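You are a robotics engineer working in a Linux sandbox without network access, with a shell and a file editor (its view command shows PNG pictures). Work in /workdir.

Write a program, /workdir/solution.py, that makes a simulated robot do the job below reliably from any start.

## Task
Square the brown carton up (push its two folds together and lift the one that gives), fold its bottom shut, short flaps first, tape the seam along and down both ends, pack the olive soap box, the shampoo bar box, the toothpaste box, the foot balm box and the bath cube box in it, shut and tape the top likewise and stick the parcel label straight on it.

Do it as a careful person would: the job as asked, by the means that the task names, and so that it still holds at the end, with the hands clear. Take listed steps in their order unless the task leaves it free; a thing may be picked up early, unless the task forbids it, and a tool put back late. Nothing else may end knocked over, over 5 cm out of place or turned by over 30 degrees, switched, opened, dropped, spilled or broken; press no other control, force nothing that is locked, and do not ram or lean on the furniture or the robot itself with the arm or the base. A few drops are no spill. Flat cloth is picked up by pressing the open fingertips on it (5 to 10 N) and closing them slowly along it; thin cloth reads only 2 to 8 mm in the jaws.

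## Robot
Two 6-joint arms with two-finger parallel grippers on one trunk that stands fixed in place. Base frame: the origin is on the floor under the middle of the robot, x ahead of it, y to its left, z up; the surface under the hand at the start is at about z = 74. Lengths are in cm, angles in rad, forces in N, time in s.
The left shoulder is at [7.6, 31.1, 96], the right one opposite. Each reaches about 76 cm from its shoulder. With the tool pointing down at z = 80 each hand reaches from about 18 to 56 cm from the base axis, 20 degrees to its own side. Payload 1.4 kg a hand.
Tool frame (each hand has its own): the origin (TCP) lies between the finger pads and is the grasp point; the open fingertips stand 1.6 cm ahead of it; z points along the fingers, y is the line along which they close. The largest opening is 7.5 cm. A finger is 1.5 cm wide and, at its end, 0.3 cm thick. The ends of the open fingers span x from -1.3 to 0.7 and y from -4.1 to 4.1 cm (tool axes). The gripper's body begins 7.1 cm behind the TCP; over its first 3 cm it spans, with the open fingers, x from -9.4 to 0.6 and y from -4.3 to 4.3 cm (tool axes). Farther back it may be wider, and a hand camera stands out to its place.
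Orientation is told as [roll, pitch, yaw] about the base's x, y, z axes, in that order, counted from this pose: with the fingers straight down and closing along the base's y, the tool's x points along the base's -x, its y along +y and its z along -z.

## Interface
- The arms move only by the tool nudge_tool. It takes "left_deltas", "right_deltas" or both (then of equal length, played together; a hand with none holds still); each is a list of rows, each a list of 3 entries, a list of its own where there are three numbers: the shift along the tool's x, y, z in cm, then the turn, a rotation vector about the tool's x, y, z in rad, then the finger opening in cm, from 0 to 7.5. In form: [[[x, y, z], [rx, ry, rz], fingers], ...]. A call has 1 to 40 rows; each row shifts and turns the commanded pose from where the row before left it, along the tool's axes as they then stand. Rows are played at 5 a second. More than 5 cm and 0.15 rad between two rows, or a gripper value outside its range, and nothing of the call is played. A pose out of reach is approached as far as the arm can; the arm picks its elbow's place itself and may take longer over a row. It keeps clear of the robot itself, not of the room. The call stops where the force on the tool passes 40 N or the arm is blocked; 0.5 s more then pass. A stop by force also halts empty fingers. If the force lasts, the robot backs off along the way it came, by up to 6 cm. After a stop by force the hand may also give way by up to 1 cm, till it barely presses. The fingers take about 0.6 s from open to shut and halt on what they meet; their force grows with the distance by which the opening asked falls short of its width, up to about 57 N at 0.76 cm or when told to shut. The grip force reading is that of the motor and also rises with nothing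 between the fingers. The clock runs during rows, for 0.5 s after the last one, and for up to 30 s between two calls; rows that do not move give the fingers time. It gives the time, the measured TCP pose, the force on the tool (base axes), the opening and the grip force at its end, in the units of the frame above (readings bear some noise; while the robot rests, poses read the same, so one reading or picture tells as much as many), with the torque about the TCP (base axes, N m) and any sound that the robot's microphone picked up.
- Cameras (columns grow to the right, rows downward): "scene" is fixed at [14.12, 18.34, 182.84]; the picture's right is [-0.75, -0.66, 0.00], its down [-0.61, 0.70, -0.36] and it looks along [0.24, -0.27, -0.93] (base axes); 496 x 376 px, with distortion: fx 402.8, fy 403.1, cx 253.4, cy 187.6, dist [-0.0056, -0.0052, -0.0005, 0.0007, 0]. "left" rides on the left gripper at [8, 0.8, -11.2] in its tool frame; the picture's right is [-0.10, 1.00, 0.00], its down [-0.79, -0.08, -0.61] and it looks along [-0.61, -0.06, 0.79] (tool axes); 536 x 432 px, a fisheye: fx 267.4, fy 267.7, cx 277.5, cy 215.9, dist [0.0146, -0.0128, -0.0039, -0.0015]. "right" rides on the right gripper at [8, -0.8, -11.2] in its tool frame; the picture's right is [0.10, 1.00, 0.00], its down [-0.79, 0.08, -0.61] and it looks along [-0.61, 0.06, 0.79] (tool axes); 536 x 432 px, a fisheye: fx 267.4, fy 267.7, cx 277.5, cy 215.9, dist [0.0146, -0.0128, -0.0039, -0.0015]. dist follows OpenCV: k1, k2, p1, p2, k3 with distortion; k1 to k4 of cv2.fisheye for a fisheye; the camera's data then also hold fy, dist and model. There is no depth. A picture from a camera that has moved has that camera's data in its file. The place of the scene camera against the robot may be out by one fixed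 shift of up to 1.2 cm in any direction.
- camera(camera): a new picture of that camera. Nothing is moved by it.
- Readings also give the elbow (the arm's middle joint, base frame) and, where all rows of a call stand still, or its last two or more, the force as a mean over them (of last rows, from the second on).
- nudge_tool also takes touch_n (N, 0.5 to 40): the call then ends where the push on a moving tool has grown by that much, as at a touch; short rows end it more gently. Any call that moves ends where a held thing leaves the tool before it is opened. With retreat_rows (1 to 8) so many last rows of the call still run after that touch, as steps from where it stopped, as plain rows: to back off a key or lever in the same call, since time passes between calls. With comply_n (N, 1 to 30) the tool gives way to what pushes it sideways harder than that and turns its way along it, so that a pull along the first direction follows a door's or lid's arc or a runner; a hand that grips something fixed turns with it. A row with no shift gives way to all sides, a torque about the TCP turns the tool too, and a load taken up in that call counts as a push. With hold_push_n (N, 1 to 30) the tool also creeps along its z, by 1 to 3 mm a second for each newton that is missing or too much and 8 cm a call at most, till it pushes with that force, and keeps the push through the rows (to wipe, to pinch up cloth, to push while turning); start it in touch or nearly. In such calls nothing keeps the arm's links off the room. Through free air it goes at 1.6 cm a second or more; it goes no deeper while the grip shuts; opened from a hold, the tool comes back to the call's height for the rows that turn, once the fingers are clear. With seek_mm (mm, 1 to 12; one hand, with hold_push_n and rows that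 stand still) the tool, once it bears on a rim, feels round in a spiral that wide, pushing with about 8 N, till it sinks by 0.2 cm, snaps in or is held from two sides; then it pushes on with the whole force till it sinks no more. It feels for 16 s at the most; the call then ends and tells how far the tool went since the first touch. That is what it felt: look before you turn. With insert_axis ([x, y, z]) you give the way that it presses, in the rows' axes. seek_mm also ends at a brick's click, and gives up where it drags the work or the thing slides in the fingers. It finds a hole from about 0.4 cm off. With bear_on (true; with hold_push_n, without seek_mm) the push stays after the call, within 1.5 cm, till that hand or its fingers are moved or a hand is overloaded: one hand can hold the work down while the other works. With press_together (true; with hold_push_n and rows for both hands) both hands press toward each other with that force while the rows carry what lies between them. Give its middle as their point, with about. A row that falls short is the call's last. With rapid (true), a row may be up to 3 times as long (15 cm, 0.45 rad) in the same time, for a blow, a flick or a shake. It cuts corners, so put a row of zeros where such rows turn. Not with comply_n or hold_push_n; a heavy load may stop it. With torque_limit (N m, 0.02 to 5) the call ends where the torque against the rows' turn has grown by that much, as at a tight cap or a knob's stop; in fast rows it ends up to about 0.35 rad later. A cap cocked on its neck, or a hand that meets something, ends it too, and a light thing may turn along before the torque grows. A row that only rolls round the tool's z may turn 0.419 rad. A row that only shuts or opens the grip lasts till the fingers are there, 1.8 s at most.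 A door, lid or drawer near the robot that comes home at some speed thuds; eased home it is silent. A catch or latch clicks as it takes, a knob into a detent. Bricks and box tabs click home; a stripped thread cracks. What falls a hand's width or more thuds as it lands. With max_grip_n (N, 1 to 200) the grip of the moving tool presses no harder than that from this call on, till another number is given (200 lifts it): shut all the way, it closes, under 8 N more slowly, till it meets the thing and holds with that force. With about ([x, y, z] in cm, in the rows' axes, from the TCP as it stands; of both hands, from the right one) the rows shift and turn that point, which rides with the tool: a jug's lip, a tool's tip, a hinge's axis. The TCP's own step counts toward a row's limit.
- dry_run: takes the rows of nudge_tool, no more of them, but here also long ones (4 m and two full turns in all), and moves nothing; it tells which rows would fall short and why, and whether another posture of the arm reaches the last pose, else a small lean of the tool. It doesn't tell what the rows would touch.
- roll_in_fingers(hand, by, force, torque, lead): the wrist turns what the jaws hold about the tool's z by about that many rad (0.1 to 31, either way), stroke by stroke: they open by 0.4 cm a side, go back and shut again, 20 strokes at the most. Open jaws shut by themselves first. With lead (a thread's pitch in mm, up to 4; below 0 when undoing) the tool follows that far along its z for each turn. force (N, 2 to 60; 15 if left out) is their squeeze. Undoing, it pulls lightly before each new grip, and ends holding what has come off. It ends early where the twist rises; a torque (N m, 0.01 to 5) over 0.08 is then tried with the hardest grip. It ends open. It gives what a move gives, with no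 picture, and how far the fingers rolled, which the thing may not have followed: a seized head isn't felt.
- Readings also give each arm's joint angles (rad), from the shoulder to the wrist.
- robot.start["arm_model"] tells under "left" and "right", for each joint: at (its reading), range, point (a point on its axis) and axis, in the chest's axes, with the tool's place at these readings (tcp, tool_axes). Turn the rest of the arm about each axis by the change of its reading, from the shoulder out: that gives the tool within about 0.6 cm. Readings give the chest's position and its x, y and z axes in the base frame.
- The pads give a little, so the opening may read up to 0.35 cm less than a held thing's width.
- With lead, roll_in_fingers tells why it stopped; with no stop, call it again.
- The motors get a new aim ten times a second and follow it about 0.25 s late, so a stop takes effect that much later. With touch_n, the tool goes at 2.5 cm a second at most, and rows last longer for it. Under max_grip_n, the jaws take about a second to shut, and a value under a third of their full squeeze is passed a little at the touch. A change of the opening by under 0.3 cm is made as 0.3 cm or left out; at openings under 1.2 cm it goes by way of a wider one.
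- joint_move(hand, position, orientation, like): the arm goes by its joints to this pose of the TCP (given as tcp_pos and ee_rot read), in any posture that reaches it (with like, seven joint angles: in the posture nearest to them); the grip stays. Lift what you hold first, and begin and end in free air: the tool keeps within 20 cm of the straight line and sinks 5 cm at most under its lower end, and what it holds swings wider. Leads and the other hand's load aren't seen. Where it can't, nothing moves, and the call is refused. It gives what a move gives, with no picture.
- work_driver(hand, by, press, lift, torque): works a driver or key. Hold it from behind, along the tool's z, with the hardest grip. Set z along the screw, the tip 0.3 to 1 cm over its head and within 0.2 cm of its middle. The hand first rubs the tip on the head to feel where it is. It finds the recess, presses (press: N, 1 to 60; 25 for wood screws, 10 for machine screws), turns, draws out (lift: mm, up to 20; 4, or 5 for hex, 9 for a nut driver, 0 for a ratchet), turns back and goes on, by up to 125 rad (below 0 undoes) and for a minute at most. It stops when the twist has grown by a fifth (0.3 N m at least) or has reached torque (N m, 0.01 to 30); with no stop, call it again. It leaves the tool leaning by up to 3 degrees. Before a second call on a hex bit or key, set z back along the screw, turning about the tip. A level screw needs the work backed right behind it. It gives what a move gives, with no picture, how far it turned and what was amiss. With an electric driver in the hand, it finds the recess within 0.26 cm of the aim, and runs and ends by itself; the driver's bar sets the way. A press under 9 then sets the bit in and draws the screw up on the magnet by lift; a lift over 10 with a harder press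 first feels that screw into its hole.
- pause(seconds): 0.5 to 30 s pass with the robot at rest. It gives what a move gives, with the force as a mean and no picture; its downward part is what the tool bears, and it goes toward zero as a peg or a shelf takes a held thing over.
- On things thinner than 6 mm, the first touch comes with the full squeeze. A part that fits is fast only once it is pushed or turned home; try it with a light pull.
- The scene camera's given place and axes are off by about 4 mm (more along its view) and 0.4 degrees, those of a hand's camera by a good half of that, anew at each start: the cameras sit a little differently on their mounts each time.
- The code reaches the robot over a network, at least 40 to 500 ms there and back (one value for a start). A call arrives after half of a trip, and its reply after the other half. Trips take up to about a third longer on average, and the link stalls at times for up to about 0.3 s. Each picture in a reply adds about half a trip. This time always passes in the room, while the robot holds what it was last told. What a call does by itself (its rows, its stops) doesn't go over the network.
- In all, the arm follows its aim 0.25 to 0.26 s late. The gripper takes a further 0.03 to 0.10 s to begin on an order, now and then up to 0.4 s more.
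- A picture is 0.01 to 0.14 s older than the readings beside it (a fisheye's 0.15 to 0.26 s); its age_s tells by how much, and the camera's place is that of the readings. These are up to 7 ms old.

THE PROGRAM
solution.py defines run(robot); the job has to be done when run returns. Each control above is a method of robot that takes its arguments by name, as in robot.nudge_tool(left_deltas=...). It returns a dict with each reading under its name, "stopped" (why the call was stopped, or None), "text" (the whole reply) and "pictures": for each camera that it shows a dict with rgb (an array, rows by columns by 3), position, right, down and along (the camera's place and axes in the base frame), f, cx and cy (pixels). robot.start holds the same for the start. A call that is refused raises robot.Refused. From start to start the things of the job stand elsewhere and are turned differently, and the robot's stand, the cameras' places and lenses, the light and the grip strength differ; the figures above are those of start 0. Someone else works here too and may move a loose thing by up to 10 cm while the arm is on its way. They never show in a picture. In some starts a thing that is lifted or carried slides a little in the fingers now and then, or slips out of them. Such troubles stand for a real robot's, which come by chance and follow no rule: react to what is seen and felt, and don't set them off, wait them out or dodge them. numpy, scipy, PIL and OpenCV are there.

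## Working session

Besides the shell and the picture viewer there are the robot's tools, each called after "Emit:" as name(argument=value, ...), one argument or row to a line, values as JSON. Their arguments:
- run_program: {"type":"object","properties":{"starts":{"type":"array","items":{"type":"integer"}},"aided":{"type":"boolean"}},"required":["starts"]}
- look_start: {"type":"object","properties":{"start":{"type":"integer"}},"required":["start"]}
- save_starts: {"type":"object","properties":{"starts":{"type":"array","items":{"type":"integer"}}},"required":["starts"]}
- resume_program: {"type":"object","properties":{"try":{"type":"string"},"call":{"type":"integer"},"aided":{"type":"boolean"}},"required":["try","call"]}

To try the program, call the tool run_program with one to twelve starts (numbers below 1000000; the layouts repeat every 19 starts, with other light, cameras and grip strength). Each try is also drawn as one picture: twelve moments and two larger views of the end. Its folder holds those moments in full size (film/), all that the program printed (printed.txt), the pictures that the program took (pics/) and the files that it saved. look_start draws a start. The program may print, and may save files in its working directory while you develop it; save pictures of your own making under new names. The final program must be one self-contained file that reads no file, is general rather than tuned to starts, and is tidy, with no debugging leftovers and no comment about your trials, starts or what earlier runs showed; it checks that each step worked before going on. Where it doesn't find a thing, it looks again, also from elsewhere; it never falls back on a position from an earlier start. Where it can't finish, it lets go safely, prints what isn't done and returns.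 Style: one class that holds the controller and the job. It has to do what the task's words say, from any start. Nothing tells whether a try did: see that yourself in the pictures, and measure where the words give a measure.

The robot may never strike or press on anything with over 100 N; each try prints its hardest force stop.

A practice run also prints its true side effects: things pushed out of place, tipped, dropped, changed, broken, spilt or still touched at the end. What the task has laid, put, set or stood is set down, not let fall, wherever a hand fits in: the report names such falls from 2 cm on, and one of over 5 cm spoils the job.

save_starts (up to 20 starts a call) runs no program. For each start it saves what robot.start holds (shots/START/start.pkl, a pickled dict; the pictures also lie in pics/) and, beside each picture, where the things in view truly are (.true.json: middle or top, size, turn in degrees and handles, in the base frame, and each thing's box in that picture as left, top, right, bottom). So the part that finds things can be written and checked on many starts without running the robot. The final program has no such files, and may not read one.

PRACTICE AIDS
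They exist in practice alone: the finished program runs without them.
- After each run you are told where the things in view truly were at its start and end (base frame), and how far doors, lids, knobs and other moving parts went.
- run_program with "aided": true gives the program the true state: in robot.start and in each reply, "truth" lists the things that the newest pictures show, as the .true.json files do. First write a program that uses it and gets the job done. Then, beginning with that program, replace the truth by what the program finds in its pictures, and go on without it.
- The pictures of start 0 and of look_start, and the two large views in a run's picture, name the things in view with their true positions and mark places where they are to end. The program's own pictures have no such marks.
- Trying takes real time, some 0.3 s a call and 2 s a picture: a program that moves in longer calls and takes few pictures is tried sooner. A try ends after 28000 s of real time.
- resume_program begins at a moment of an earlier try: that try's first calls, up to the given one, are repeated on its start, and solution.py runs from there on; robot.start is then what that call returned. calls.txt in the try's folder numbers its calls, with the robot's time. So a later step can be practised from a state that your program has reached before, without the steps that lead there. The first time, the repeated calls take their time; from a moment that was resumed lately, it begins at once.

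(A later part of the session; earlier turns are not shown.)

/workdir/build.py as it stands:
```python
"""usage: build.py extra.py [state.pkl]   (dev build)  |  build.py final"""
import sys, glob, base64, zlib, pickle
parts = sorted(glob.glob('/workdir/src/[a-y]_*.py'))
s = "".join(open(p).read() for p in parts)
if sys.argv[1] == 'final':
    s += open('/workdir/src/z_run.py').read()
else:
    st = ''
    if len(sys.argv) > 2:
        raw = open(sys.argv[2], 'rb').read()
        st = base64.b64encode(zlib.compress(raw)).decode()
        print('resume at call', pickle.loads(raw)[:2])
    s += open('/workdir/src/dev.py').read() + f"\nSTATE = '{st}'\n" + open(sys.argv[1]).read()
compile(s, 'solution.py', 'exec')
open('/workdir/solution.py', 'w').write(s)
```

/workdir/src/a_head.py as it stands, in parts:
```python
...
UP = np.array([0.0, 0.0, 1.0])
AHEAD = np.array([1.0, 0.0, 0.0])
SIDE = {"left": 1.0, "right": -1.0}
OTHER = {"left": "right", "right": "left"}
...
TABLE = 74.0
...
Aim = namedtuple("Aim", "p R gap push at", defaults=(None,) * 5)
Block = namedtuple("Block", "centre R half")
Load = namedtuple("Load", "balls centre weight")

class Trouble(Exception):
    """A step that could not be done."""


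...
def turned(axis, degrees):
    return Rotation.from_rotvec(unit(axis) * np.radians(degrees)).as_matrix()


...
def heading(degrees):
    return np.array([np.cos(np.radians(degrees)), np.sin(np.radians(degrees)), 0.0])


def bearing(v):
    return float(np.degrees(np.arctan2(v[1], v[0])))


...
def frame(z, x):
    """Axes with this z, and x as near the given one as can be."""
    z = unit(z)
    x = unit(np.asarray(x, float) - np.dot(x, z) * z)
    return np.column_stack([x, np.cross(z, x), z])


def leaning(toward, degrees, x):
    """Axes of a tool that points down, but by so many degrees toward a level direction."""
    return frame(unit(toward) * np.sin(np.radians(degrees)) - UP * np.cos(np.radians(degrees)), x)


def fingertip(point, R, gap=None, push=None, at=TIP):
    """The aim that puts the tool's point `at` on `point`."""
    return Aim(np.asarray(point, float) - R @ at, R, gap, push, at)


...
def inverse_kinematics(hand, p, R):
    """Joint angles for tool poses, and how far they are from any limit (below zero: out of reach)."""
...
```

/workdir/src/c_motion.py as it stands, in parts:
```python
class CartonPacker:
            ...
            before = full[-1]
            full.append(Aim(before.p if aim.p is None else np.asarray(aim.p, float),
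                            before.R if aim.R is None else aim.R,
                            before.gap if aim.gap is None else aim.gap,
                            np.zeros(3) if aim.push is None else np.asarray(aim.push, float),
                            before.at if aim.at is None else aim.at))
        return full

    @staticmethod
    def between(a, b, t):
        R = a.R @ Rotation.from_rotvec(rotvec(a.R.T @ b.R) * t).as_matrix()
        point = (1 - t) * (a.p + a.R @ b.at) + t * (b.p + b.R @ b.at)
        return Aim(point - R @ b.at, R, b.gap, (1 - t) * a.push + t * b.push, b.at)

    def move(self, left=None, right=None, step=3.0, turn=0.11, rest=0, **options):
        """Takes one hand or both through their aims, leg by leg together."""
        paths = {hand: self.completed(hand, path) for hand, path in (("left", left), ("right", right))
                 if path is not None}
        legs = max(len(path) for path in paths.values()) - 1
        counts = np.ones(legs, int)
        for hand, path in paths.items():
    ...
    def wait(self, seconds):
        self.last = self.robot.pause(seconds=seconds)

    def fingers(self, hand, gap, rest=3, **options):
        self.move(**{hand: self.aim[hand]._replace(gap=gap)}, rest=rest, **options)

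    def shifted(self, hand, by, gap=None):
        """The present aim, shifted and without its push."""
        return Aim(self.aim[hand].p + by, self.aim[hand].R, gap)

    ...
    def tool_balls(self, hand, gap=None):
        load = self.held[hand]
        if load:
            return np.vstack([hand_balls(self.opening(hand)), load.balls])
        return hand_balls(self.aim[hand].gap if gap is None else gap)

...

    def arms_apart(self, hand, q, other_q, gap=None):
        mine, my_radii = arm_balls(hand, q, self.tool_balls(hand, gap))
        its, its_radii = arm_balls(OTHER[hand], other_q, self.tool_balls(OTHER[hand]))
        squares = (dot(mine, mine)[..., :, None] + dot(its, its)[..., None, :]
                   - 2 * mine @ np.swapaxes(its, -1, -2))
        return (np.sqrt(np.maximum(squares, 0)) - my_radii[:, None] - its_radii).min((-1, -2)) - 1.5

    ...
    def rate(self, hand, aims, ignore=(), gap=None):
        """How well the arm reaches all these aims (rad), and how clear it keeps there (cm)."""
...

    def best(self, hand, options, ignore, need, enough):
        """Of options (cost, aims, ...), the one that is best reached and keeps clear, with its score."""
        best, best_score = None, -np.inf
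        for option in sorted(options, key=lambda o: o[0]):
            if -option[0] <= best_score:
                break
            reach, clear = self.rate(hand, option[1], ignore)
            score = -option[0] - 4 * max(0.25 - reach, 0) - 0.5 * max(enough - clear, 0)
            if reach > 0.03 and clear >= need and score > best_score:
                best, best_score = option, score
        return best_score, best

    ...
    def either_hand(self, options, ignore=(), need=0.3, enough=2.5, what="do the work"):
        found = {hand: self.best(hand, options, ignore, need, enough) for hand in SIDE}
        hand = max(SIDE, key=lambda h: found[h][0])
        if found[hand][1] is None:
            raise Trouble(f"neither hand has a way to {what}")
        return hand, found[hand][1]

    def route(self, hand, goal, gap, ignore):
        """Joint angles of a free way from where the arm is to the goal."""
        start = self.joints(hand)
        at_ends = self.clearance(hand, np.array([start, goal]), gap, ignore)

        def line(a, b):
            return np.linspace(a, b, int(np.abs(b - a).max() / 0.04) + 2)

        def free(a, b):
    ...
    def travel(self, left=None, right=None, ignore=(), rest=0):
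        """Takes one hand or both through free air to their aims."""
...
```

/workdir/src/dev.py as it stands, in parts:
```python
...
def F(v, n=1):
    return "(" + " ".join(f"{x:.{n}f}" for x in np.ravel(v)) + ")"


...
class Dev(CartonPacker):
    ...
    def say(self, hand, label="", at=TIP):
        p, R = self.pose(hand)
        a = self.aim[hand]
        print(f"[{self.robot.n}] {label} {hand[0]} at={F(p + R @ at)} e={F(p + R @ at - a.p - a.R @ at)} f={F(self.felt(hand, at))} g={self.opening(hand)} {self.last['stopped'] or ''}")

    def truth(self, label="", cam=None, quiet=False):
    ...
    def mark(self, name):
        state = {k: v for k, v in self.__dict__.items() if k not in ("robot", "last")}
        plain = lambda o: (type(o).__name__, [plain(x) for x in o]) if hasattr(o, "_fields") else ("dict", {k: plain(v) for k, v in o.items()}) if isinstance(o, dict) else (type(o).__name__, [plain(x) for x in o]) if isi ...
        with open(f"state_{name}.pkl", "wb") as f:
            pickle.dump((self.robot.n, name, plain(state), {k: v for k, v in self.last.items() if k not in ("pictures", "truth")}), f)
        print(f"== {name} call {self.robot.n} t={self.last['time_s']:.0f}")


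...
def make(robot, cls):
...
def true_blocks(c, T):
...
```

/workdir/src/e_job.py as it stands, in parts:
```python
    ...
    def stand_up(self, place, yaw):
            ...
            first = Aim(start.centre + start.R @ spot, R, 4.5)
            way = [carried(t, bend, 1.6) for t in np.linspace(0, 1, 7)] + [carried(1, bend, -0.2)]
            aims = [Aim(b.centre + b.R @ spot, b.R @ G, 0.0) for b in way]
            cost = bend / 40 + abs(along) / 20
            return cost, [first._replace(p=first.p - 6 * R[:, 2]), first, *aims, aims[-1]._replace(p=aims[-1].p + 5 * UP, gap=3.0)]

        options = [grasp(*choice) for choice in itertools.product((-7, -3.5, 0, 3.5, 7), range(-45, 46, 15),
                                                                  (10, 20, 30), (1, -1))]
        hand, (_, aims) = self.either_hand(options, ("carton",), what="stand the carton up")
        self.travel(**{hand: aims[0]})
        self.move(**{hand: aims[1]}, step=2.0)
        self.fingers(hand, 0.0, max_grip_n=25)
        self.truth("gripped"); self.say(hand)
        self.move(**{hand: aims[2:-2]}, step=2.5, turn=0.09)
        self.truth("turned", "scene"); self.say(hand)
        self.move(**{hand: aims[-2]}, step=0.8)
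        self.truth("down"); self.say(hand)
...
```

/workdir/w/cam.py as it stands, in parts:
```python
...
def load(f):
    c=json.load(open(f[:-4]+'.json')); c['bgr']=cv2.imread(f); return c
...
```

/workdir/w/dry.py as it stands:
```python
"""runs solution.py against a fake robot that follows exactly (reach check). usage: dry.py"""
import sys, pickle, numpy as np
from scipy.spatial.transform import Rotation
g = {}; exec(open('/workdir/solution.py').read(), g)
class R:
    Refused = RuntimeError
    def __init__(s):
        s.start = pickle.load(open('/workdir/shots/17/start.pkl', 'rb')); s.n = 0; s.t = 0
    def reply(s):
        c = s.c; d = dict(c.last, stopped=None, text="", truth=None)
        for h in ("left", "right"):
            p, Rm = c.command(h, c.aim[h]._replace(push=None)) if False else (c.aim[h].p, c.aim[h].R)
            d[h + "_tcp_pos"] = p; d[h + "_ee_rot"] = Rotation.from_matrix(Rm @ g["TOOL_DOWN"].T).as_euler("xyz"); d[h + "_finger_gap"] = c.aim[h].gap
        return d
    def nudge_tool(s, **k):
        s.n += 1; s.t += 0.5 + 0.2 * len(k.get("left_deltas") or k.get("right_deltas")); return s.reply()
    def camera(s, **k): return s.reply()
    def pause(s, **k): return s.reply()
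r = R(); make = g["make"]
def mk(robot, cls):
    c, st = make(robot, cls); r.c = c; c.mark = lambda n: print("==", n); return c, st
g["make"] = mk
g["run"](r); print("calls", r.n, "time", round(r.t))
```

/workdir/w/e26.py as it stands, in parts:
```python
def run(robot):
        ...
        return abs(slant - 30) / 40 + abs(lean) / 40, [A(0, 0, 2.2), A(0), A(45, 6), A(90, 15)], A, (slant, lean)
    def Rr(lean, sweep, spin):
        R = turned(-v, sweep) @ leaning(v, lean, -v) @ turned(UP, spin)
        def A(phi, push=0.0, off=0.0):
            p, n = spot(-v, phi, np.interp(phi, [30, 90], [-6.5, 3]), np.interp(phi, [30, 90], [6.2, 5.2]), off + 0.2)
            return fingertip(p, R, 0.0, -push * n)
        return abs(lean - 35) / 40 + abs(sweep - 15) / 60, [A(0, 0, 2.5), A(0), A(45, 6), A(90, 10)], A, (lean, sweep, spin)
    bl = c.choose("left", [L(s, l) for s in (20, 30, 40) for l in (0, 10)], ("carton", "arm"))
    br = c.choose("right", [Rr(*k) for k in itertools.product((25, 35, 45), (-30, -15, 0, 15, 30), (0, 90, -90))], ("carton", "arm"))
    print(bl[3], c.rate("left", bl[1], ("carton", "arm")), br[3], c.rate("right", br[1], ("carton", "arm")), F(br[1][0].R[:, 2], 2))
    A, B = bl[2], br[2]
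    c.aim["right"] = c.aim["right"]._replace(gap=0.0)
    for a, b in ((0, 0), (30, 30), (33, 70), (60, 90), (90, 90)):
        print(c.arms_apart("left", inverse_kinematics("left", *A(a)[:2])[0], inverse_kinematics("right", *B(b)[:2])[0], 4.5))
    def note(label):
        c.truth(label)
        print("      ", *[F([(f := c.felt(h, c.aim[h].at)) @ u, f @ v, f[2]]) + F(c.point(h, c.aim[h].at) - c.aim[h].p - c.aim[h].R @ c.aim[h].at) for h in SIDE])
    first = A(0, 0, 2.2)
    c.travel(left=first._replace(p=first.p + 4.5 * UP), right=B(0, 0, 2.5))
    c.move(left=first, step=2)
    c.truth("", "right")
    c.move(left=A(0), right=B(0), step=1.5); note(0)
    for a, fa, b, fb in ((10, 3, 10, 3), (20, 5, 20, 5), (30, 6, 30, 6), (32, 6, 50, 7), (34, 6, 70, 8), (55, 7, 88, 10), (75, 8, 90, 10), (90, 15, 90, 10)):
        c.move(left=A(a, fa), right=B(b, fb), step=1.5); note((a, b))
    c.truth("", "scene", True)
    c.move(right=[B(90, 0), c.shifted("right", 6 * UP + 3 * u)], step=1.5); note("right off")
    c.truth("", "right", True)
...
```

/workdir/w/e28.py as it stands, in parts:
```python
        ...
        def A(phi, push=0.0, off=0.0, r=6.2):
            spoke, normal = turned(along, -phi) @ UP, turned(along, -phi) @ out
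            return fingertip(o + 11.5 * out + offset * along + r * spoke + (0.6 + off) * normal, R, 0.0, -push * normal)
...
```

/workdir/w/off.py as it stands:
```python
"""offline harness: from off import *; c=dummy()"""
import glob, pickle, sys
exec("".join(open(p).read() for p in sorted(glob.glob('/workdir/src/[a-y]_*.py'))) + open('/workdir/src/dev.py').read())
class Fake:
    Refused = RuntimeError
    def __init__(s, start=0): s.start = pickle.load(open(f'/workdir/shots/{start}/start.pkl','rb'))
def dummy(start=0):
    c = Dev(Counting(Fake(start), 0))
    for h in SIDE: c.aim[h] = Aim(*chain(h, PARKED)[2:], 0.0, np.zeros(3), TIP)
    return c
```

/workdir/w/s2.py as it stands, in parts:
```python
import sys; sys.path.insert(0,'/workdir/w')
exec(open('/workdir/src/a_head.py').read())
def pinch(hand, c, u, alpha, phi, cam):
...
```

Emit:
resume_program(
  try="046_start17",
  call=50,
  aided=true,
)

```text
start 17: the program ran to its end; ended at 186 s after 22 calls; force stops 0; side effects: none; picture: runs/050_start17/film.png
truly, at the start (base frame, cm): brown carton middle [44.0, -7.0, 74.2], turned -90.0 degrees; olive soap box middle [37.2, 25.6, 75.5], turned -82.0 degrees; brown carton inside top [39.5, -7.0, 82.3], turned -90.0 degrees; shampoo bar box middle [47.0, 14.9, 75.5], turned 52.0 degrees; toothpaste box middle [51.0, 26.6, 75.5], turned 82.0 degrees; foot balm box middle [61.7, 2.4, 75.8], turned -160.0 degrees; bath cube box middle [64.6, 19.1, 75.6], turned -110.0 degrees; parcel label middle [66.0, -35.0, 81.5], turned -90.0 degrees; brown carton front bottom flap middle [34.9, -7.0, 74.2], turned to 0.0 degrees (shut 90.0, open 0.0); brown carton left bottom flap middle [35.3, -3.5, 74.8], turned to 0.0 degrees (shut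 90.0, open 0.0); brown carton back bottom flap middle [34.9, -23.0, 75.1], turned to 0.0 degrees (shut 90.0, open 0.0); brown carton left wall middle [44.0, -3.5, 74.8], turned to 2.0 degrees (shut 90.0, open 0.0); brown carton back wall middle [44.0, -23.0, 75.1], turned to 178.0 degrees (shut 90.0, open 0.0); brown carton front top flap middle [53.1, -7.0, 74.2], turned to 0.0 degrees (shut 90.0, open 0.0); brown carton left top flap middle [52.7, -3.5, 74.8], turned to 0.0 degrees (shut 90.0, open 0.0); brown carton back top flap middle [53.1, -23.0, 75.1], turned to 0.0 degrees (shut 90.0, open 0.0)
truly, at the end (base frame, cm): brown carton middle [35.8, -11.4, 87.1], turned -58.0 degrees; olive soap box middle [37.2, 25.6, 75.5], turned -82.0 degrees; brown carton inside top [42.7, -7.1, 91.6], turned -58.0 degrees; shampoo bar box middle [47.0, 14.9, 75.5], turned 52.0 degrees; toothpaste box middle [51.0, 26.6, 75.5], turned 82.0 degrees; foot balm box middle [61.7, 2.4, 75.8], turned -160.0 degrees; bath cube box middle [64.6, 19.1, 75.6], turned -110.0 degrees; parcel label middle [66.0, -35.0, 81.5], turned -90.0 degrees; brown carton right bottom flap middle [47.0, -13.8, 91.6], turned to 93.3 degrees (shut 90.0, open 0.0); brown carton left bottom flap middle [38.8, -1.0, 91.6], turned to 93.5 degrees (shut 90.0, open 0.0); brown carton back bottom flap middle [50.0, -3.4, 96.3], turned to 1.2 degrees (shut 90.0, open 0.0); brown carton front bottom flap middle [35.8, -11.4, 96.3], turned to 0.2 degrees (shut 90.0, open 0.0); brown carton right wall middle [49.0, -17.3, 87.1], turned to 87.6 degrees (shut 90.0, open 0.0); brown carton left wall middle [36.8, 2.6, 87.1], turned to 87.6 degrees (shut 90.0, open 0.0); brown carton back wall middle [50.0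, -3.4, 87.1], turned to 92.4 degrees (shut 90.0, open 0.0); brown carton right top flap middle [49.0, -17.4, 78.4], turned to -0.0 degrees (shut 90.0, open 0.0)
truly, parts that move: brown carton front bottom flap turns from 90 (shut) to 0 (open) degrees: 0 at the start, 0 to 0.2 on the way, 0.2 at the end; brown carton left bottom flap turns from 90 (shut) to 0 (open) degrees: 0 at the start, -1.4 to 148.2 on the way, 93.5 at the end; brown carton back bottom flap turns from 90 (shut) to 0 (open) degrees: 0 at the start, 0 to 1.2 on the way, 1.2 at the end; brown carton left wall turns from 90 (shut) to 0 (open) degrees: 2 at the start, 2 to 90.9 on the way, 87.6 at the end; brown carton back wall turns from 90 (shut) to 0 (open) degrees: 178 at the start, 89.1 to 178 on the way, 92.4 at the end; brown carton front top flap turns from 90 (shut) to 0 (open) degrees: 0 at the start, 0 to 0 on the way, 0 at the end; brown carton left top flap turns from 90 (shut) to 0 (open) degrees: 0 at the start, 0 to 0 on the way, -0 at the end; brown carton back top flap turns from 90 (shut) to 0 (open) degrees: 0 at the start, 0 to 0 on the way, 0 at the end
{'left': ((30, 0, 0, 0), (np.float64(0.6806312370555359), np.float64(3.0699999999999945))), 'right': ((30, 30, 45, 2), (np.float64(0.20830661122132232), np.float64(1.8920231608191056)))}
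  T53 (136, 5) wall=91 bbf=1 lbf=135 rbf=138 ([35.7, -11.6, 87.1], -59.0, 90) 
  T54  wall=91 bbf=1 lbf=136 rbf=138 ([35.7, -11.6, 87.1], -59.0, 90) 
  T55 free wall=91 bbf=1 lbf=80 rbf=82 ([35.7, -11.6, 87.1], -59.0, 90) 
  T56 (136, 0.5) wall=90 bbf=1 lbf=140 rbf=141 ([35.7, -11.6, 87.1], -59.0, 90) 
  T57  wall=90 bbf=1 lbf=141 rbf=141 ([35.7, -11.6, 87.1], -59.0, 90) 
  T58 free wall=90 bbf=1 lbf=83 rbf=84 ([35.7, -11.6, 87.1], -59.0, 90) 
  T59 (136, 10) wall=90 bbf=1 lbf=141 rbf=142 ([35.7, -11.6, 87.1], -59.0, 90) 
  T60  wall=90 bbf=1 lbf=141 rbf=142 ([35.7, -11.6, 87.1], -59.0, 90) 
  T61 free wall=90 bbf=1 lbf=86 rbf=86 ([35.7, -11.6, 87.1], -59.0, 90) 
  T62 (136, 25) wall=90 bbf=1 lbf=142 rbf=142 ([35.7, -11.6, 87.1], -59.0, 90) 
  T63  wall=90 bbf=1 lbf=142 rbf=142 ([35.7, -11.6, 87.1], -59.0, 90) 
  T64 free wall=90 bbf=1 lbf=86 rbf=86 ([35.7, -11.6, 87.1], -59.0, 90) 
  T65 (147, 0.5) wall=89 bbf=1 lbf=148 rbf=142 ([35.8, -11.6, 87.1], -58.0, 90) 
  T66  wall=89 bbf=1 lbf=148 rbf=142 ([35.8, -11.6, 87.1], -58.0, 90) 
  T67 free wall=89 bbf=1 lbf=88 rbf=86 ([35.8, -11.5, 87.1], -58.0, 90) 
  T68 (147, 8) wall=88 bbf=1 lbf=148 rbf=141 ([35.9, -11.5, 87.1], -58.0, 90) 
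  T69  wall=88 bbf=1 lbf=148 rbf=141 ([35.9, -11.5, 87.1], -58.0, 90) 
  T70 free wall=88 bbf=1 lbf=94 rbf=93 ([35.8, -11.4, 87.1], -58.0, 90) 
  T71 later wall=88 bbf=1 lbf=94 rbf=93 ([35.8, -11.4, 87.1], -58.0, 90) 
== shorts call 72 t=186
```

```bash
cd /workdir
python3 - <<'E'
s=open('w/e26.py').read()
s=s.replace("    first = A(0, 0, 2.2)\n","    first = A(0, 0, 2.2)\n")
open('w/e26.py','w').write(s)
E
python3 build.py w/e26.py runs/050_start17/state_shorts.pkl; python3 w/dry.py | sed -n '1,6p;$p'
```

```text
resume at call (72, 'shorts')
(30, 0) (np.float64(0.5246677016795689), np.float64(1.6098076211353185)) (35, 15, -90) (np.float64(0.4624994232388986), np.float64(1.5083331966097842)) (0.60 0.12 -0.79)
8.579940870183675
3.1782684891434787
0.7510406466602881
-1.4117393987197842
-2.5955631426980834
calls 14 time 24
```

```bash
cd /workdir; sed -i 's/(0, 90, -90))\], ("carton", "arm"))/(90,))], ("carton", "arm"))/' w/e26.py; python3 build.py w/e26.py runs/050_start17/state_shorts.pkl; python3 w/dry.py | sed -n '1,6p;$p'
```

```text
resume at call (72, 'shorts')
(30, 0) (np.float64(0.5246677016795689), np.float64(1.6098076211353185)) (35, 15, 90) (np.float64(0.38663996461763595), np.float64(1.50833319660977)) (0.60 0.12 -0.79)
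9.177926821210576
3.1243963629037115
1.7210723851282217
2.4316748027242876
1.3886151565805256
calls 13 time 23
```

Emit:
resume_program(
  try="050_start17",
  call=72,
  aided=true,
)

```text
start 17: the program ran to its end; ended at 211 s after 17 calls; force stops 0; side effects: kit carton back is still touched; kit carton back bottom is still touched; picture: runs/051_start17/film.png
truly, at the start (base frame, cm): brown carton middle [44.0, -7.0, 74.2], turned -90.0 degrees; olive soap box middle [37.2, 25.6, 75.5], turned -82.0 degrees; brown carton inside top [39.5, -7.0, 82.3], turned -90.0 degrees; shampoo bar box middle [47.0, 14.9, 75.5], turned 52.0 degrees; toothpaste box middle [51.0, 26.6, 75.5], turned 82.0 degrees; foot balm box middle [61.7, 2.4, 75.8], turned -160.0 degrees; bath cube box middle [64.6, 19.1, 75.6], turned -110.0 degrees; parcel label middle [66.0, -35.0, 81.5], turned -90.0 degrees; brown carton front bottom flap middle [34.9, -7.0, 74.2], turned to 0.0 degrees (shut 90.0, open 0.0); brown carton left bottom flap middle [35.3, -3.5, 74.8], turned to 0.0 degrees (shut 90.0, open 0.0); brown carton back bottom flap middle [34.9, -23.0, 75.1], turned to 0.0 degrees (shut 90.0, open 0.0); brown carton left wall middle [44.0, -3.5, 74.8], turned to 2.0 degrees (shut 90.0, open 0.0); brown carton back wall middle [44.0, -23.0, 75.1], turned to 178.0 degrees (shut 90.0, open 0.0); brown carton front top flap middle [53.1, -7.0, 74.2], turned to 0.0 degrees (shut 90.0, open 0.0); brown carton left top flap middle [52.7, -3.5, 74.8], turned to 0.0 degrees (shut 90.0, open 0.0); brown carton back top flap middle [53.1, -23.0, 75.1], turned to 0.0 degrees (shut 90.0, open 0.0)
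truly, at the end (base frame, cm): brown carton middle [40.8, -18.5, 87.1], turned -34.0 degrees; olive soap box middle [37.2, 25.6, 75.5], turned -82.0 degrees; brown carton inside top [45.4, -11.7, 91.6], turned -34.0 degrees; shampoo bar box middle [47.0, 14.9, 75.5], turned 52.0 degrees; toothpaste box middle [51.0, 26.6, 75.5], turned 82.0 degrees; foot balm box middle [61.7, 2.4, 75.8], turned -160.0 degrees; bath cube box middle [64.6, 19.1, 75.6], turned -110.0 degrees; parcel label middle [66.0, -35.0, 81.5], turned -90.0 degrees; brown carton left wall middle [35.4, -5.0, 87.1], turned to 92.3 degrees (shut 90.0, open 0.0); brown carton left bottom flap middle [38.9, -7.1, 91.9], turned to 89.3 degrees (shut 90.0, open 0.0); brown carton back bottom flap middle [49.1, -5.0, 96.2], turned to 7.9 degrees (shut 90.0, open 0.0); brown carton back wall middle [49.4, -4.6, 87.1], turned to 87.7 degrees (shut 90.0, open 0.0); brown carton left top flap middle [35.4, -5.0, 78.4], turned to -0.0 degrees (shut 90.0, open 0.0); brown carton front bottom flap middle [42.6, -15.9, 94.8], turned to 50.8 degrees (shut 90.0, open 0.0); brown carton back top flap middle [49.5, -4.4, 78.0], turned to -2.5 degrees (shut 90.0, open 0.0); brown carton right bottom flap middle [51.3, -15.9, 91.9], turned to 88.8 degrees (shut 90.0, open 0.0)
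truly, parts that move: brown carton front bottom flap turns from 90 (shut) to 0 (open) degrees: 0 at the start, 0 to 90.3 on the way, 50.8 at the end; brown carton left bottom flap turns from 90 (shut) to 0 (open) degrees: 0 at the start, -1.4 to 148.2 on the way, 89.3 at the end; brown carton back bottom flap turns from 90 (shut) to 0 (open) degrees: 0 at the start, 0 to 20.9 on the way, 7.9 at the end; brown carton left wall turns from 90 (shut) to 0 (open) degrees: 2 at the start, 2 to 92.3 on the way, 92.3 at the end; brown carton back wall turns from 90 (shut) to 0 (open) degrees: 178 at the start, 87.7 to 178 on the way, 87.7 at the end; brown carton front top flap turns from 90 (shut) to 0 (open) degrees: 0 at the start, -0.5 to 1.3 on the way, 1.3 at the end; brown carton left top flap turns from 90 (shut) to 0 (open) degrees: 0 at the start, 0 to 0 on the way, -0 at the end; brown carton back top flap turns from 90 (shut) to 0 (open) degrees: 0 at the start, -2.5 to 0 on the way, -2.5 at the end
(30, 0) (np.float64(0.5246677016795689), np.float64(1.6098076211353185)) (35, 15, 90) (np.float64(0.38663996461763595), np.float64(1.50833319660977)) (0.60 0.12 -0.79)
9.177926821210576
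3.1243963629037115
1.7210723851282217
2.4316748027242876
1.3886151565805256
  T75  wall=88 bbf=1 lbf=94 rbf=93 ([35.8, -11.4, 87.1], -58.0, 90) 
  T76 0 wall=88 bbf=1 lbf=94 rbf=93 ([35.7, -11.5, 87.1], -58.0, 90) 
       (-0.0 0.1 0.4)(0.1 0.2 -0.2) (-0.4 0.5 -0.4)(-0.1 -0.1 -0.0)
  T77 (10, 10) wall=88 bbf=8 fbf=8 lbf=94 rbf=89 ([35.6, -11.6, 87.1], -58.0, 90) 
       (-0.2 -2.9 0.1)(0.0 0.2 -0.3) (-0.2 3.9 -1.3)(-0.2 -0.1 0.0)
  T78 (20, 20) wall=88 bbf=14 fbf=16 lbf=89 rbf=88 ([35.6, -11.6, 87.1], -58.0, 90) 
       (-0.0 -5.3 -1.1)(0.3 0.4 -0.2) (-0.1 6.7 -3.4)(-0.4 -0.2 0.1)
  T79 (30, 30) wall=88 bbf=20 fbf=26 lbf=89 rbf=88 ([35.6, -11.6, 87.1], -58.0, 90) 
       (0.1 -6.2 -2.7)(0.5 0.6 -0.0) (-0.5 7.3 -4.7)(-0.4 -0.2 0.0)
  T80 (32, 50) wall=91 bbf=21 fbf=50 lbf=89 rbf=88 ([36.8, -13.2, 87.1], -54.0, 90) 
       (-0.1 -5.9 -2.9)(0.4 0.2 0.0) (1.9 5.9 -6.3)(-1.1 0.9 -0.0)
  T81 (34, 70) wall=92 bbf=16 fbf=79 lbf=89 rbf=90 ([38.9, -16.1, 87.1], -44.0, 90) 
       (-1.0 -4.3 -3.2)(-0.0 -0.8 0.2) (2.7 4.0 -7.1)(-1.9 0.9 -0.9)
  T82 (55, 88) wall=92 bbf=17 fbf=90 ftf=1 lbf=90 rbf=90 ([39.3, -17.2, 87.1], -41.0, 90) 
       (-0.0 -4.3 -5.4)(0.2 0.2 -0.1) (4.8 5.7 -14.1)(-3.4 2.0 -0.6)
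  T83 (75, 90) wall=92 bbf=15 fbf=90 ftf=1 lbf=90 rbf=90 ([39.3, -17.2, 87.1], -41.0, 90) 
       (0.3 -5.0 -6.5)(1.1 1.6 -0.4) (5.1 5.6 -14.7)(-3.6 2.2 -0.4)
  T84 (90, 90) wall=92 bbf=8 fbf=90 ftf=1 lbf=90 rbf=90 ([39.3, -17.2, 87.1], -41.0, 90) 
       (1.0 -3.9 -12.4)(0.9 3.0 -1.2) (5.1 5.5 -14.7)(-3.6 2.2 -0.4)
  T86 right off wall=92 bbf=8 fbf=51 lbf=89 rbf=89 ([40.8, -18.4, 87.1], -34.0, 90) 
       (-0.3 -2.5 -9.3)(-0.7 2.6 -2.5) (-0.1 -0.3 0.6)(0.0 0.1 -0.1)
  T89  wall=92 bbf=8 btf=-2 fbf=51 lbf=89 rbf=89 ([40.8, -18.5, 87.1], -34.0, 90) 
== held call 89 t=210
```

```bash
cd /workdir
cat > w/s6.py <<'E'
from off import *
import json
c=dummy(); c.blocks={"robot":c.blocks["robot"]}
GRIP=np.array([-5.6,-1.66,-0.3])
for s in range(19):
    T={}
    for f in glob.glob(f'/workdir/shots/{s}/pics/*.true.json'):
        T.update({t['name']:t for t in json.load(open(f))['things']})
    g=T.get('blue tape gun'); l=T.get('parcel label'); k=T['brown carton']
    if not g: print(s,'no gun',k['centre'],k['yaw']); continue
    o=np.array(g['centre']); R=turned(UP,g['yaw']); piv=o+R@[3,0,0]
    row=[]
    for beta in (18,30):
      H=frame([np.sin(np.radians(beta)),0,-np.cos(np.radians(beta))],[1,0,0])
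      for a in range(0,100,2):
        Ra=turned(UP,a)@R; p=piv+Ra@(GRIP-[3,0,0])
        m=inverse_kinematics("right",np.array([p,p+6*UP]),np.array([Ra@H]*2))[1].min()
        if m>0.03: break
      row.append(a)
    print(s,'gun',g['centre'][:2],g['yaw'],'turn',row,'label',l and (l['centre'][:2],l['yaw']),'carton',k['centre'][:2],k['yaw'], 'leaflet', [ (t['centre'][:2],t['yaw']) for n,t in T.items() if 'leaflet' in n])
E
cd w; python3 s6.py
```

```text
0 gun [49.9, -55.6] -4.0 turn [24, 22] label ([63.9, -34.3], -98.0) carton [43.1, -16.4] -109.0 leaflet []
1 no gun [27.8, -8.3, 74.2] -92.0
2 no gun [44.0, 3.0, 74.2] -90.0
3 gun [36.2, -48.5] 22.0 turn [0, 0] label ([59.5, -30.9], -114.0) carton [28.8, -5.6] -66.0 leaflet []
4 no gun [34.8, -8.5, 74.2] -82.0
5 gun [47.9, -46.9] 16.0 turn [10, 8] label ([72.4, -41.0], -62.0) carton [44.0, -12.0] -90.0 leaflet []
6 no gun [47.4, -10.2, 74.2] -113.0
7 no gun [34.0, -2.0, 74.2] -90.0
8 no gun [29.3, -10.4, 74.2] -76.0
9 no gun [43.5, -4.0, 74.2] -92.0
10 no gun [49.0, -12.0, 74.2] -90.0Traceback (most recent call last):
  File "/workdir/w/s6.py", line 9, in <module>
    g=T.get('blue tape gun'); l=T.get('parcel label'); k=T['brown carton']
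                                                         ~^^^^^^^^^^^^^^^^
KeyError: 'brown carton'
```

```bash
cd /workdir; python3 - <<'E'
s=open('src/c_motion.py').read()
old=s[s.index("    def best(self"):s.index("    def route(self")]
new='''    def ranked(self, hand, options, ignore=(), need=0.3, enough=2.5, count=1):
        """Of options (cost, aims, ...), those that are best reached and keep clear, with their scores."""
        found = []
        for option in sorted(options, key=lambda o: o[0]):
            if len(found) == count and -option[0] <= found[-1][0]:
                break
            reach, clear = self.rate(hand, option[1], ignore)
            if reach > 0.03 and clear >= need:
                found.append((-option[0] - 4 * max(0.25 - reach, 0) - 0.5 * max(enough - clear, 0), option))
                found = sorted(found, key=lambda f: -f[0])[:count]
        return found

    def choose(self, options, what, **rules):
        """The best of the options of one hand or of either, and that hand."""
        found = [(score, hand, option) for hand, its in options.items()
                 for score, option in self.ranked(hand, its, **rules)]
        if not found:
            raise Trouble(f"there is no way to {what}")
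        return max(found, key=lambda f: f[0])[1:]

    def choose_pair(self, options, what, ignore=(), **rules):
        """An option for each hand, such that the arms keep apart while they go through them together."""
        found = {hand: [(score, option, self.joints_at(hand, option[1])) for score, option in
                        self.ranked(hand, options[hand], (*ignore, "arm"), count=25, **rules)] for hand in SIDE}
        best, best_score = None, -np.inf
        for left, right in itertools.product(found["left"], found["right"]):
            if left[0] + right[0] > best_score:
                apart = self.arms_apart("left", left[2], right[2], left[1][1][0].gap, right[1][1][0].gap).min()
                score = left[0] + right[0] - 0.5 * max(2.0 - apart, 0)
                if apart > 0 and score > best_score:
                    best, best_score = {"left": left[1], "right": right[1]}, score
        if not best:
            raise Trouble(f"there is no way to {what}")
        return best

'''
s=s.replace(old,new)
s=s.replace('''    def arms_apart(self, hand, q, other_q, gap=None):''','''    @staticmethod
    def joints_at(hand, aims):
        return inverse_kinematics(hand, np.array([aim.p for aim in aims]), np.array([aim.R for aim in aims]))[0]

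    def arms_apart(self, hand, q, other_q, gap=None, other_gap=None):''').replace("self.tool_balls(OTHER[hand]))","self.tool_balls(OTHER[hand], other_gap))")
open('src/c_motion.py','w').write(s)
s=open('src/e_job.py').read()
s=s.replace('''hand, (_, aims) = self.either_hand(options, ("carton",), what="stand the carton up")''','''hand, (_, aims) = self.choose(dict.fromkeys(SIDE, options), "stand the carton up", ignore=("carton",))''')
open('src/e_job.py','w').write(s)
s=open('src/a_head.py').read()
s=s.replace('''

class Trouble''','''
# ---- the things ----
LONG, WIDE, FLAP, CARD = 11.5, 8.0, 8.0, 0.35  # the carton's half length and half width inside, a flap, the card
GUN_GRIP = np.array([-5.6, -1.66, -0.3])  # in the gun's axes: x to its nose, y to its roll, z off its side plate
GUN_ROLLER = np.array([14.15, -4.8, 0.0])
GUN_HALF = np.array([15.35, 6.25, 2.9])


class Trouble''',1)
open('src/a_head.py','w').write(s)
E
cat > src/f_flaps.py <<'E'

    # ---------------------------------------------------------------- shutting and taping

    def stands(self, rim, u, flaps=(0, 0)):
        """Notes that the carton stands with the middle of its rim there, and its short and long flaps so bent."""
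        self.rim, self.u = np.asarray(rim, float), u
        R, low = turned(UP, bearing(u)), (rim[2] - TABLE) / 2
        walls = []
        for out, reach, half, bent in ((u, LONG, WIDE, flaps[0]), (R[:, 1], WIDE, LONG, flaps[1])):
            for out in (out, -out):
                walls.append(Block(rim + (reach + 0.2) * out - low * UP, turned(UP, bearing(out)),
                                   np.array([0.2, half + CARD, low])))
                walls.append(self.flap(out, reach, half, bent))
        self.blocks["walls"] = walls[::2]
        self.blocks["short flaps"], self.blocks["long flaps"] = walls[1:4:2], walls[5::2]
        self.blocks["carton"] = [Block(np.array([*rim[:2], TABLE]), R,
                                       np.array([LONG + CARD, WIDE + CARD, 2 * low + CARD + FLAP * (min(flaps) < 85)]))]

    def flap(self, out, reach, half, bent):
        R = turned(np.cross(out, UP), bent) @ turned(UP, bearing(out))
        return Block(self.rim + reach * out + R @ [CARD / 2, 0, FLAP / 2], R, np.array([CARD / 2, half, FLAP / 2]))

    def push_flaps(self, short):
        """Pushes the two short flaps or the two long ones in, each with a fingertip, and creases them."""
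        across = self.u if short else -np.cross(UP, self.u)
        reach, half, last, force = (LONG, WIDE, 155, 4.0) if short else (WIDE, LONG, 88, 7.0)
        keys = (0, 45, 90, last)

        def option(out, lean, sweep, spin, offset):
            along = np.cross(out, UP)
            R = turned(out, sweep) @ turned(along, -lean) @ frame(-UP, out) @ turned(UP, spin)

            def aim(bent, push=0.0, off=0.0):
                spoke, normal = turned(along, bent) @ UP, turned(along, bent) @ out
                radius = 6.2 if short else np.interp(bent, [0, 60], [6.2, 5.2])
                point = self.rim - 0.4 * short * UP + reach * out + offset * along + radius * spoke + (0.6 + off) * normal
                return fingertip(point, turned(along, np.interp(bent, [90, 155], [0, max(lean - 12, 0)])) @ R, 0.0,
                                 -push * normal)

            cost = abs(sweep) / 50 + abs(lean - 30) / 60 + abs(offset) / 10
            return cost, [aim(0, 0, 2.5)] + [aim(bent, force * (bent > 0), 1.2) for bent in keys], aim

        outs = {hand: -side * across for hand, side in SIDE.items()}
        options = {hand: [option(out, *choice) for choice in itertools.product(
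            (0, 10, 20, 30, 40), range(-45, 46, 15), range(0, 360, 45), (-2, 0, 2) if short else (0,))]
            for hand, out in outs.items()}
        moving = [[self.flap(out, reach, half, bent) for bent in (0, *keys)] for out in outs.values()]
        self.blocks["pushed"] = [Block(np.array([[b.centre] for b in way]), np.array([b.R for b in way]), way[0].half)
                                 for way in moving]
        try:
            chosen = self.choose_pair(options, "fold the flaps", ("carton", "short flaps") + ("long flaps",) * (not short),
                                      need=0.0, enough=0.8)
        finally:
            del self.blocks["pushed"]
        for hand in SIDE:
            print(hand, chosen[hand][0], self.rate(hand, chosen[hand][1], ("carton", "short flaps", "long flaps")), F(chosen[hand][1][0].R.T, 2))

        def both(*steps):
            return {hand: [chosen[hand][2](*step) for step in steps] for hand in SIDE}

        self.travel(**{hand: chosen[hand][1][0] for hand in SIDE})
        self.move(**both((0,), (10, 0.5 * force), *((bent, force) for bent in np.linspace(22, last, 7))), step=1.3)
        self.truth("pushed"); self.say("left"); self.say("right")
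        self.wait(8 if short else 2)
        self.truth("held")
        self.move(**both(*((bent,) for bent in np.linspace(last - 12, 75 if short else 35, 4))), step=2.0)
        self.move(**{hand: self.shifted(hand, 7 * UP + 2 * out) for hand, out in outs.items()})
        self.truth("free")
        self.stands(self.rim, self.u, (90, 0 if short else 50))

    def hold_seam(self, at):
        """Presses both long flaps down with the left hand's two fingers."""
        def option(slant, sweep):
            R = turned(self.u, sweep) @ leaning(self.u, slant, -self.u)
            spot = np.array([0.4, 0.0, 1.6])
            aims = [fingertip(self.rim + at * self.u + z * UP, R, gap, -push * UP, spot)
                    for z, gap, push in ((9, 7.5, 0), (4.6, 7.5, 0), (3.0, 6.6, 8), (CARD, 5.6, 16))]
            return abs(slant - 30) / 40 + abs(sweep) / 10, aims

        aims = self.choose({"left": [option(slant, 0) for slant in range(0, 51, 10)]}, "hold the flaps down",
                           ignore=("carton", "long flaps", "short flaps"))[1][1]
        self.travel(left=aims[0], ignore=("carton",))
        self.move(left=aims[1:], step=1.2, rest=2)
        self.stands(self.rim, self.u, (90, 90))

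    def gun_aim(self, centre, R, gap=0.0, push=None):
        hold = frame(turned([0, 1, 0], -18) @ -UP, AHEAD)
        return Aim(centre + R @ GUN_GRIP, R @ hold, gap, push, hold.T @ (GUN_ROLLER - GUN_GRIP))

    def take_gun(self):
        gun = self.blocks["gun"][0]
        pivot = gun.centre + 4 * gun.R[:, 0]

        def swung(by, gap, z=0.0):
            turn = turned(UP, by)
            return self.gun_aim(pivot + turn @ (gun.centre - pivot) + z * UP, turn @ gun.R, gap)

        options = [(by / 15, [swung(by, 7.5, 7), swung(by, 7.5), swung(0, 7.5)._replace(R=swung(by, 0).R)], by)
                   for by in range(0, 42, 2)]
        by = self.choose({"right": options}, "take the tape gun", ignore=("gun", "table"))[1][2]
        print("gun turned by", by)
        first = swung(0, 7.5)._replace(R=swung(by, 0).R)
        self.travel(right=first._replace(p=first.p + 8 * UP))
        self.move(right=first, step=2.0)
        self.move(right=[swung(by, 7.5 - 0.07 * (40 - by)), swung(by, 3.2)], step=1.0, rest=1, max_grip_n=200)
        self.fingers("right", 0.0)
        self.say("right"); print(self.truth("", "right").get("blue tape gun"), F(swung(by, 0).p - turned(UP, by) @ gun.R @ GUN_GRIP))
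        hold = self.gun_aim(np.zeros(3), np.eye(3))
        balls = [(x, -1.66, 0, 1.8) for x in (-14, -11.5, -9)] + [(14.15, -4.8, z, 1.2) for z in (-1.7, 0, 1.7)]
        balls += [(*(np.array([3.7, 1.05, 0]) + 2.6 * heading(a)), 2.8) for a in range(0, 360, 60)]
        balls += [(10.5, -3.3, z, 1.6) for z in (-1.4, 1.4)]
        balls = np.array(balls)
        balls[:, :3] = (balls[:, :3] - hold.p) @ hold.R
        self.held["right"] = Load(balls, (np.array([1.0, 0.0, -0.3]) - hold.p) @ hold.R, 4.5)
        self.gun_rest = swung(by, 0.0)
        self.gun_home = self.blocks.pop("gun")[0]
        self.move(right=swung(by, 0.0, 8), step=2.0)

    def roller(self, along, height, psi, push=None, side=0.0, level=3.5):
        """The aim that has the gun's roller there at the seam, its handle leaning forward by psi."""
        d = -self.u
        R = turned(d, level) @ turned(np.cross(UP, d), psi) @ np.column_stack([-UP, -d, np.cross(UP, d)])
        point = self.rim + along * d + height * UP + side * np.cross(UP, d)
        return self.gun_aim(point - R @ GUN_ROLLER, R, 0.0, push)
E
cat > w/e29.py <<'E'

def site(c, z=92.2):
    T = c.truth("", "scene", True)
    t = T["brown carton"]; u = heading(t["yaw"]); i = T["inside"]["top"]
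    return np.array([i[0], i[1], z]), u

def run(robot):
    c, stage = make(robot, Dev)
    c.blocks.pop("long")
    true_blocks(c, c.T)
    c.blocks["gun"] = [Block(np.array([47.6, -48.2, 76.9]), np.eye(3), GUN_HALF)]
    t = c.T["brown carton"]; u = heading(t["yaw"])
    c.stands(np.array([42.7, -7.1, 92.2]), u, (90, 0))
    c.push_flaps(False)
    c.hold_seam(-7.5); c.truth("seam"); c.say("left", at=c.aim["left"].at)
    c.mark("held")
    c.take_gun()
    a = c.roller(-16, -4, -5)
    print(c.rate("right", [a]))
    c.travel(right=a, rest=2)
    print(c.truth("", "left").get("blue tape gun"), F(a.p - a.R @ frame(turned([0, 1, 0], -18) @ -UP, AHEAD).T @ GUN_GRIP))
    c.truth("", "right"); c.truth("", "scene")
    c.mark("gun")
E
python3 build.py w/e29.py runs/050_start17/state_shorts.pkl; time python3 w/dry.py
```

```text
resume at call (72, 'shorts')
left 1.2333333333333334 (np.float64(0.3031352333784952), np.float64(3.9722008798518367)) (-0.37 0.60 -0.71 0.90 0.42 -0.12 0.22 -0.68 -0.70)
right 0.0 (np.float64(0.5941082538973657), np.float64(3.6487084629980817)) (-0.53 0.85 -0.00 0.73 0.46 0.50 0.42 0.26 -0.87)
[74]  l at=(45.1 -5.6 93.0) e=(0.0 0.0 -0.0) f=(-0.2 -0.1 -7.0) g=0.0 
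[74]  r at=(40.3 -8.6 93.0) e=(0.0 0.0 -0.0) f=(0.2 0.1 -7.0) g=0.0 
[79]  l at=(38.7 -0.7 92.5) e=(0.0 0.0 0.0) f=(-0.0 0.0 -16.0) g=5.6 
== held
gun turned by 36
[83]  r at=(45.0 -55.0 75.0) e=(0.0 -0.0 -0.0) f=(0.0 0.0 -0.0) g=0.0 
None (48.4 -50.6 76.9)
(np.float64(0.7106804341732629), np.float64(2.899999999999997))
None (55.1 -25.3 101.9)
== gun
calls 12 time 34
real	0m1.551s
user	0m1.634s
sys	0m0.091s
```

Emit:
resume_program(
  try="050_start17",
  call=72,
  aided=true,
)

```text
start 17: the program ran to its end; ended at 225 s after 17 calls; force stops 0; side effects: kit carton back bottom is still touched; kit carton front bottom is still touched; tape gun is still touched; picture: runs/052_start17/film.png
truly, at the start (base frame, cm): brown carton middle [44.0, -7.0, 74.2], turned -90.0 degrees; olive soap box middle [37.2, 25.6, 75.5], turned -82.0 degrees; brown carton inside top [39.5, -7.0, 82.3], turned -90.0 degrees; shampoo bar box middle [47.0, 14.9, 75.5], turned 52.0 degrees; toothpaste box middle [51.0, 26.6, 75.5], turned 82.0 degrees; foot balm box middle [61.7, 2.4, 75.8], turned -160.0 degrees; bath cube box middle [64.6, 19.1, 75.6], turned -110.0 degrees; parcel label middle [66.0, -35.0, 81.5], turned -90.0 degrees; brown carton front bottom flap middle [34.9, -7.0, 74.2], turned to 0.0 degrees (shut 90.0, open 0.0); brown carton left bottom flap middle [35.3, -3.5, 74.8], turned to 0.0 degrees (shut 90.0, open 0.0); brown carton back bottom flap middle [34.9, -23.0, 75.1], turned to 0.0 degrees (shut 90.0, open 0.0); brown carton left wall middle [44.0, -3.5, 74.8], turned to 2.0 degrees (shut 90.0, open 0.0); brown carton back wall middle [44.0, -23.0, 75.1], turned to 178.0 degrees (shut 90.0, open 0.0); brown carton front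 top flap middle [53.1, -7.0, 74.2], turned to 0.0 degrees (shut 90.0, open 0.0); brown carton left top flap middle [52.7, -3.5, 74.8], turned to 0.0 degrees (shut 90.0, open 0.0); brown carton back top flap middle [53.1, -23.0, 75.1], turned to 0.0 degrees (shut 90.0, open 0.0)
truly, at the end (base frame, cm): brown carton middle [34.3, -12.3, 87.1], turned -57.0 degrees; olive soap box middle [37.2, 25.6, 75.5], turned -82.0 degrees; shampoo bar box middle [47.0, 14.9, 75.5], turned 52.0 degrees; toothpaste box middle [51.0, 26.6, 75.5], turned 82.0 degrees; foot balm box middle [61.7, 2.4, 75.8], turned -160.0 degrees; bath cube box middle [64.6, 19.1, 75.6], turned -110.0 degrees; parcel label middle [66.0, -35.0, 81.5], turned -90.0 degrees; brown carton left bottom flap middle [37.1, -1.9, 91.8], turned to 90.0 degrees (shut 90.0, open 0.0); brown carton left wall middle [35.1, 1.6, 87.1], turned to 87.6 degrees (shut 90.0, open 0.0); blue tape gun middle [55.3, -25.3, 102.4], turned -176.0 degrees; brown carton back bottom flap middle [45.0, -6.2, 92.4], turned to 86.7 degrees (shut 90.0, open 0.0); brown carton front bottom flap middle [37.8, -10.1, 92.2], turned to 90.3 degrees (shut 90.0, open 0.0); brown carton back wall middle [48.4, -4.0, 87.1], turned to 92.4 degrees (shut 90.0, open 0.0); brown carton left top flap middle [35.1, 1.6, 78.4], turned to -0.0 degrees (shut 90.0, open 0.0); brown carton right bottom flap middle [45.6, -14.5, 91.8], turned to 90.0 degrees (shut 90.0, open 0.0); brown carton back top flap middle [48.5, -4.0, 78.0], turned to -0.1 degrees (shut 90.0, open 0.0)
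truly, parts that move: brown carton front bottom flap turns from 90 (shut) to 0 (open) degrees: 0 at the start, 0 to 90.3 on the way, 90.3 at the end; brown carton left bottom flap turns from 90 (shut) to 0 (open) degrees: 0 at the start, 0 to 93.5 on the way, 90 at the end; brown carton back bottom flap turns from 90 (shut) to 0 (open) degrees: 0 at the start, 0 to 86.7 on the way, 86.7 at the end; brown carton left wall turns from 90 (shut) to 0 (open) degrees: 2 at the start, 2 to 87.6 on the way, 87.6 at the end; brown carton back wall turns from 90 (shut) to 0 (open) degrees: 178 at the start, 92.4 to 178 on the way, 92.4 at the end; brown carton front top flap turns from 90 (shut) to 0 (open) degrees: 0 at the start, -0.5 to 7 on the way, 1.9 at the end; brown carton left top flap turns from 90 (shut) to 0 (open) degrees: 0 at the start, 0 to 0 on the way, -0 at the end; brown carton back top flap turns from 90 (shut) to 0 (open) degrees: 0 at the start, -0.1 to 0 on the way, -0.1 at the end
left 1.2333333333333334 (np.float64(0.3031352333784952), np.float64(3.9722008798518367)) (-0.37 0.60 -0.71 0.90 0.42 -0.12 0.22 -0.68 -0.70)
right 0.0 (np.float64(0.5941082538973657), np.float64(3.6487084629980817)) (-0.53 0.85 -0.00 0.73 0.46 0.50 0.42 0.26 -0.87)
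  T74 pushed wall=88 bbf=59 fbf=88 ftf=7 lbf=90 rbf=90 ([34.7, -12.2, 87.1], -57.0, 90) 
[74]  l at=(47.0 -4.8 93.5) e=(1.9 0.9 0.6) f=(-2.1 -1.7 -7.5) g=0.0 
[74]  r at=(39.8 -9.0 92.7) e=(-0.5 -0.4 -0.3) f=(1.3 1.5 -7.8) g=0.0 
  T75 held wall=88 bbf=59 fbf=88 ftf=7 lbf=90 rbf=90 ([34.7, -12.2, 87.1], -57.0, 90) 
  T77 free wall=88 bbf=31 fbf=49 ftf=2 lbf=89 rbf=88 ([34.5, -12.2, 87.1], -58.0, 90) 
  T79 seam wall=88 bbf=86 fbf=90 lbf=90 rbf=90 ([34.3, -12.3, 87.1], -57.0, 90) 
[79]  l at=(38.7 0.3 91.6) e=(-0.0 1.0 -1.0) f=(-1.1 -0.7 -14.4) g=5.55 
== held call 79 t=207
gun turned by 36
[83]  r at=(45.0 -54.9 75.4) e=(0.0 0.1 0.4) f=(0.5 0.2 -1.2) g=2.18 
  T84  wall=88 bbf=86 fbf=90 lbf=90 rbf=90 ([34.3, -12.3, 87.1], -57.0, 90) 
{'name': 'blue tape gun', 'centre': [47.7, -49.8, 77.0], 'size': [30.7, 12.5, 5.8], 'yaw': 38.0, 'tilt': 1, 'foot_top_z': [73.9, 80.0], 'handles': [[41.4, -56.9, 76.9]]} (48.4 -50.6 76.9)
(np.float64(0.7106804341732629), np.float64(2.899999999999997))
  T87  wall=88 bbf=87 fbf=90 lbf=90 rbf=90 ([34.3, -12.3, 87.1], -57.0, 90) 
{'name': 'blue tape gun', 'centre': [55.3, -25.3, 102.4], 'size': [30.7, 12.5, 5.8], 'yaw': -176.0, 'tilt': 86, 'foot_top_z': [86.7, 118.1], 'handles': [[55.2, -23.8, 111.8]]} (55.1 -25.3 101.9)
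  T88  wall=88 bbf=87 fbf=90 lbf=90 rbf=90 ([34.3, -12.3, 87.1], -57.0, 90) 
  T89  wall=88 bbf=87 fbf=90 lbf=90 rbf=90 ([34.3, -12.3, 87.1], -57.0, 90) 
== gun call 89 t=225
```

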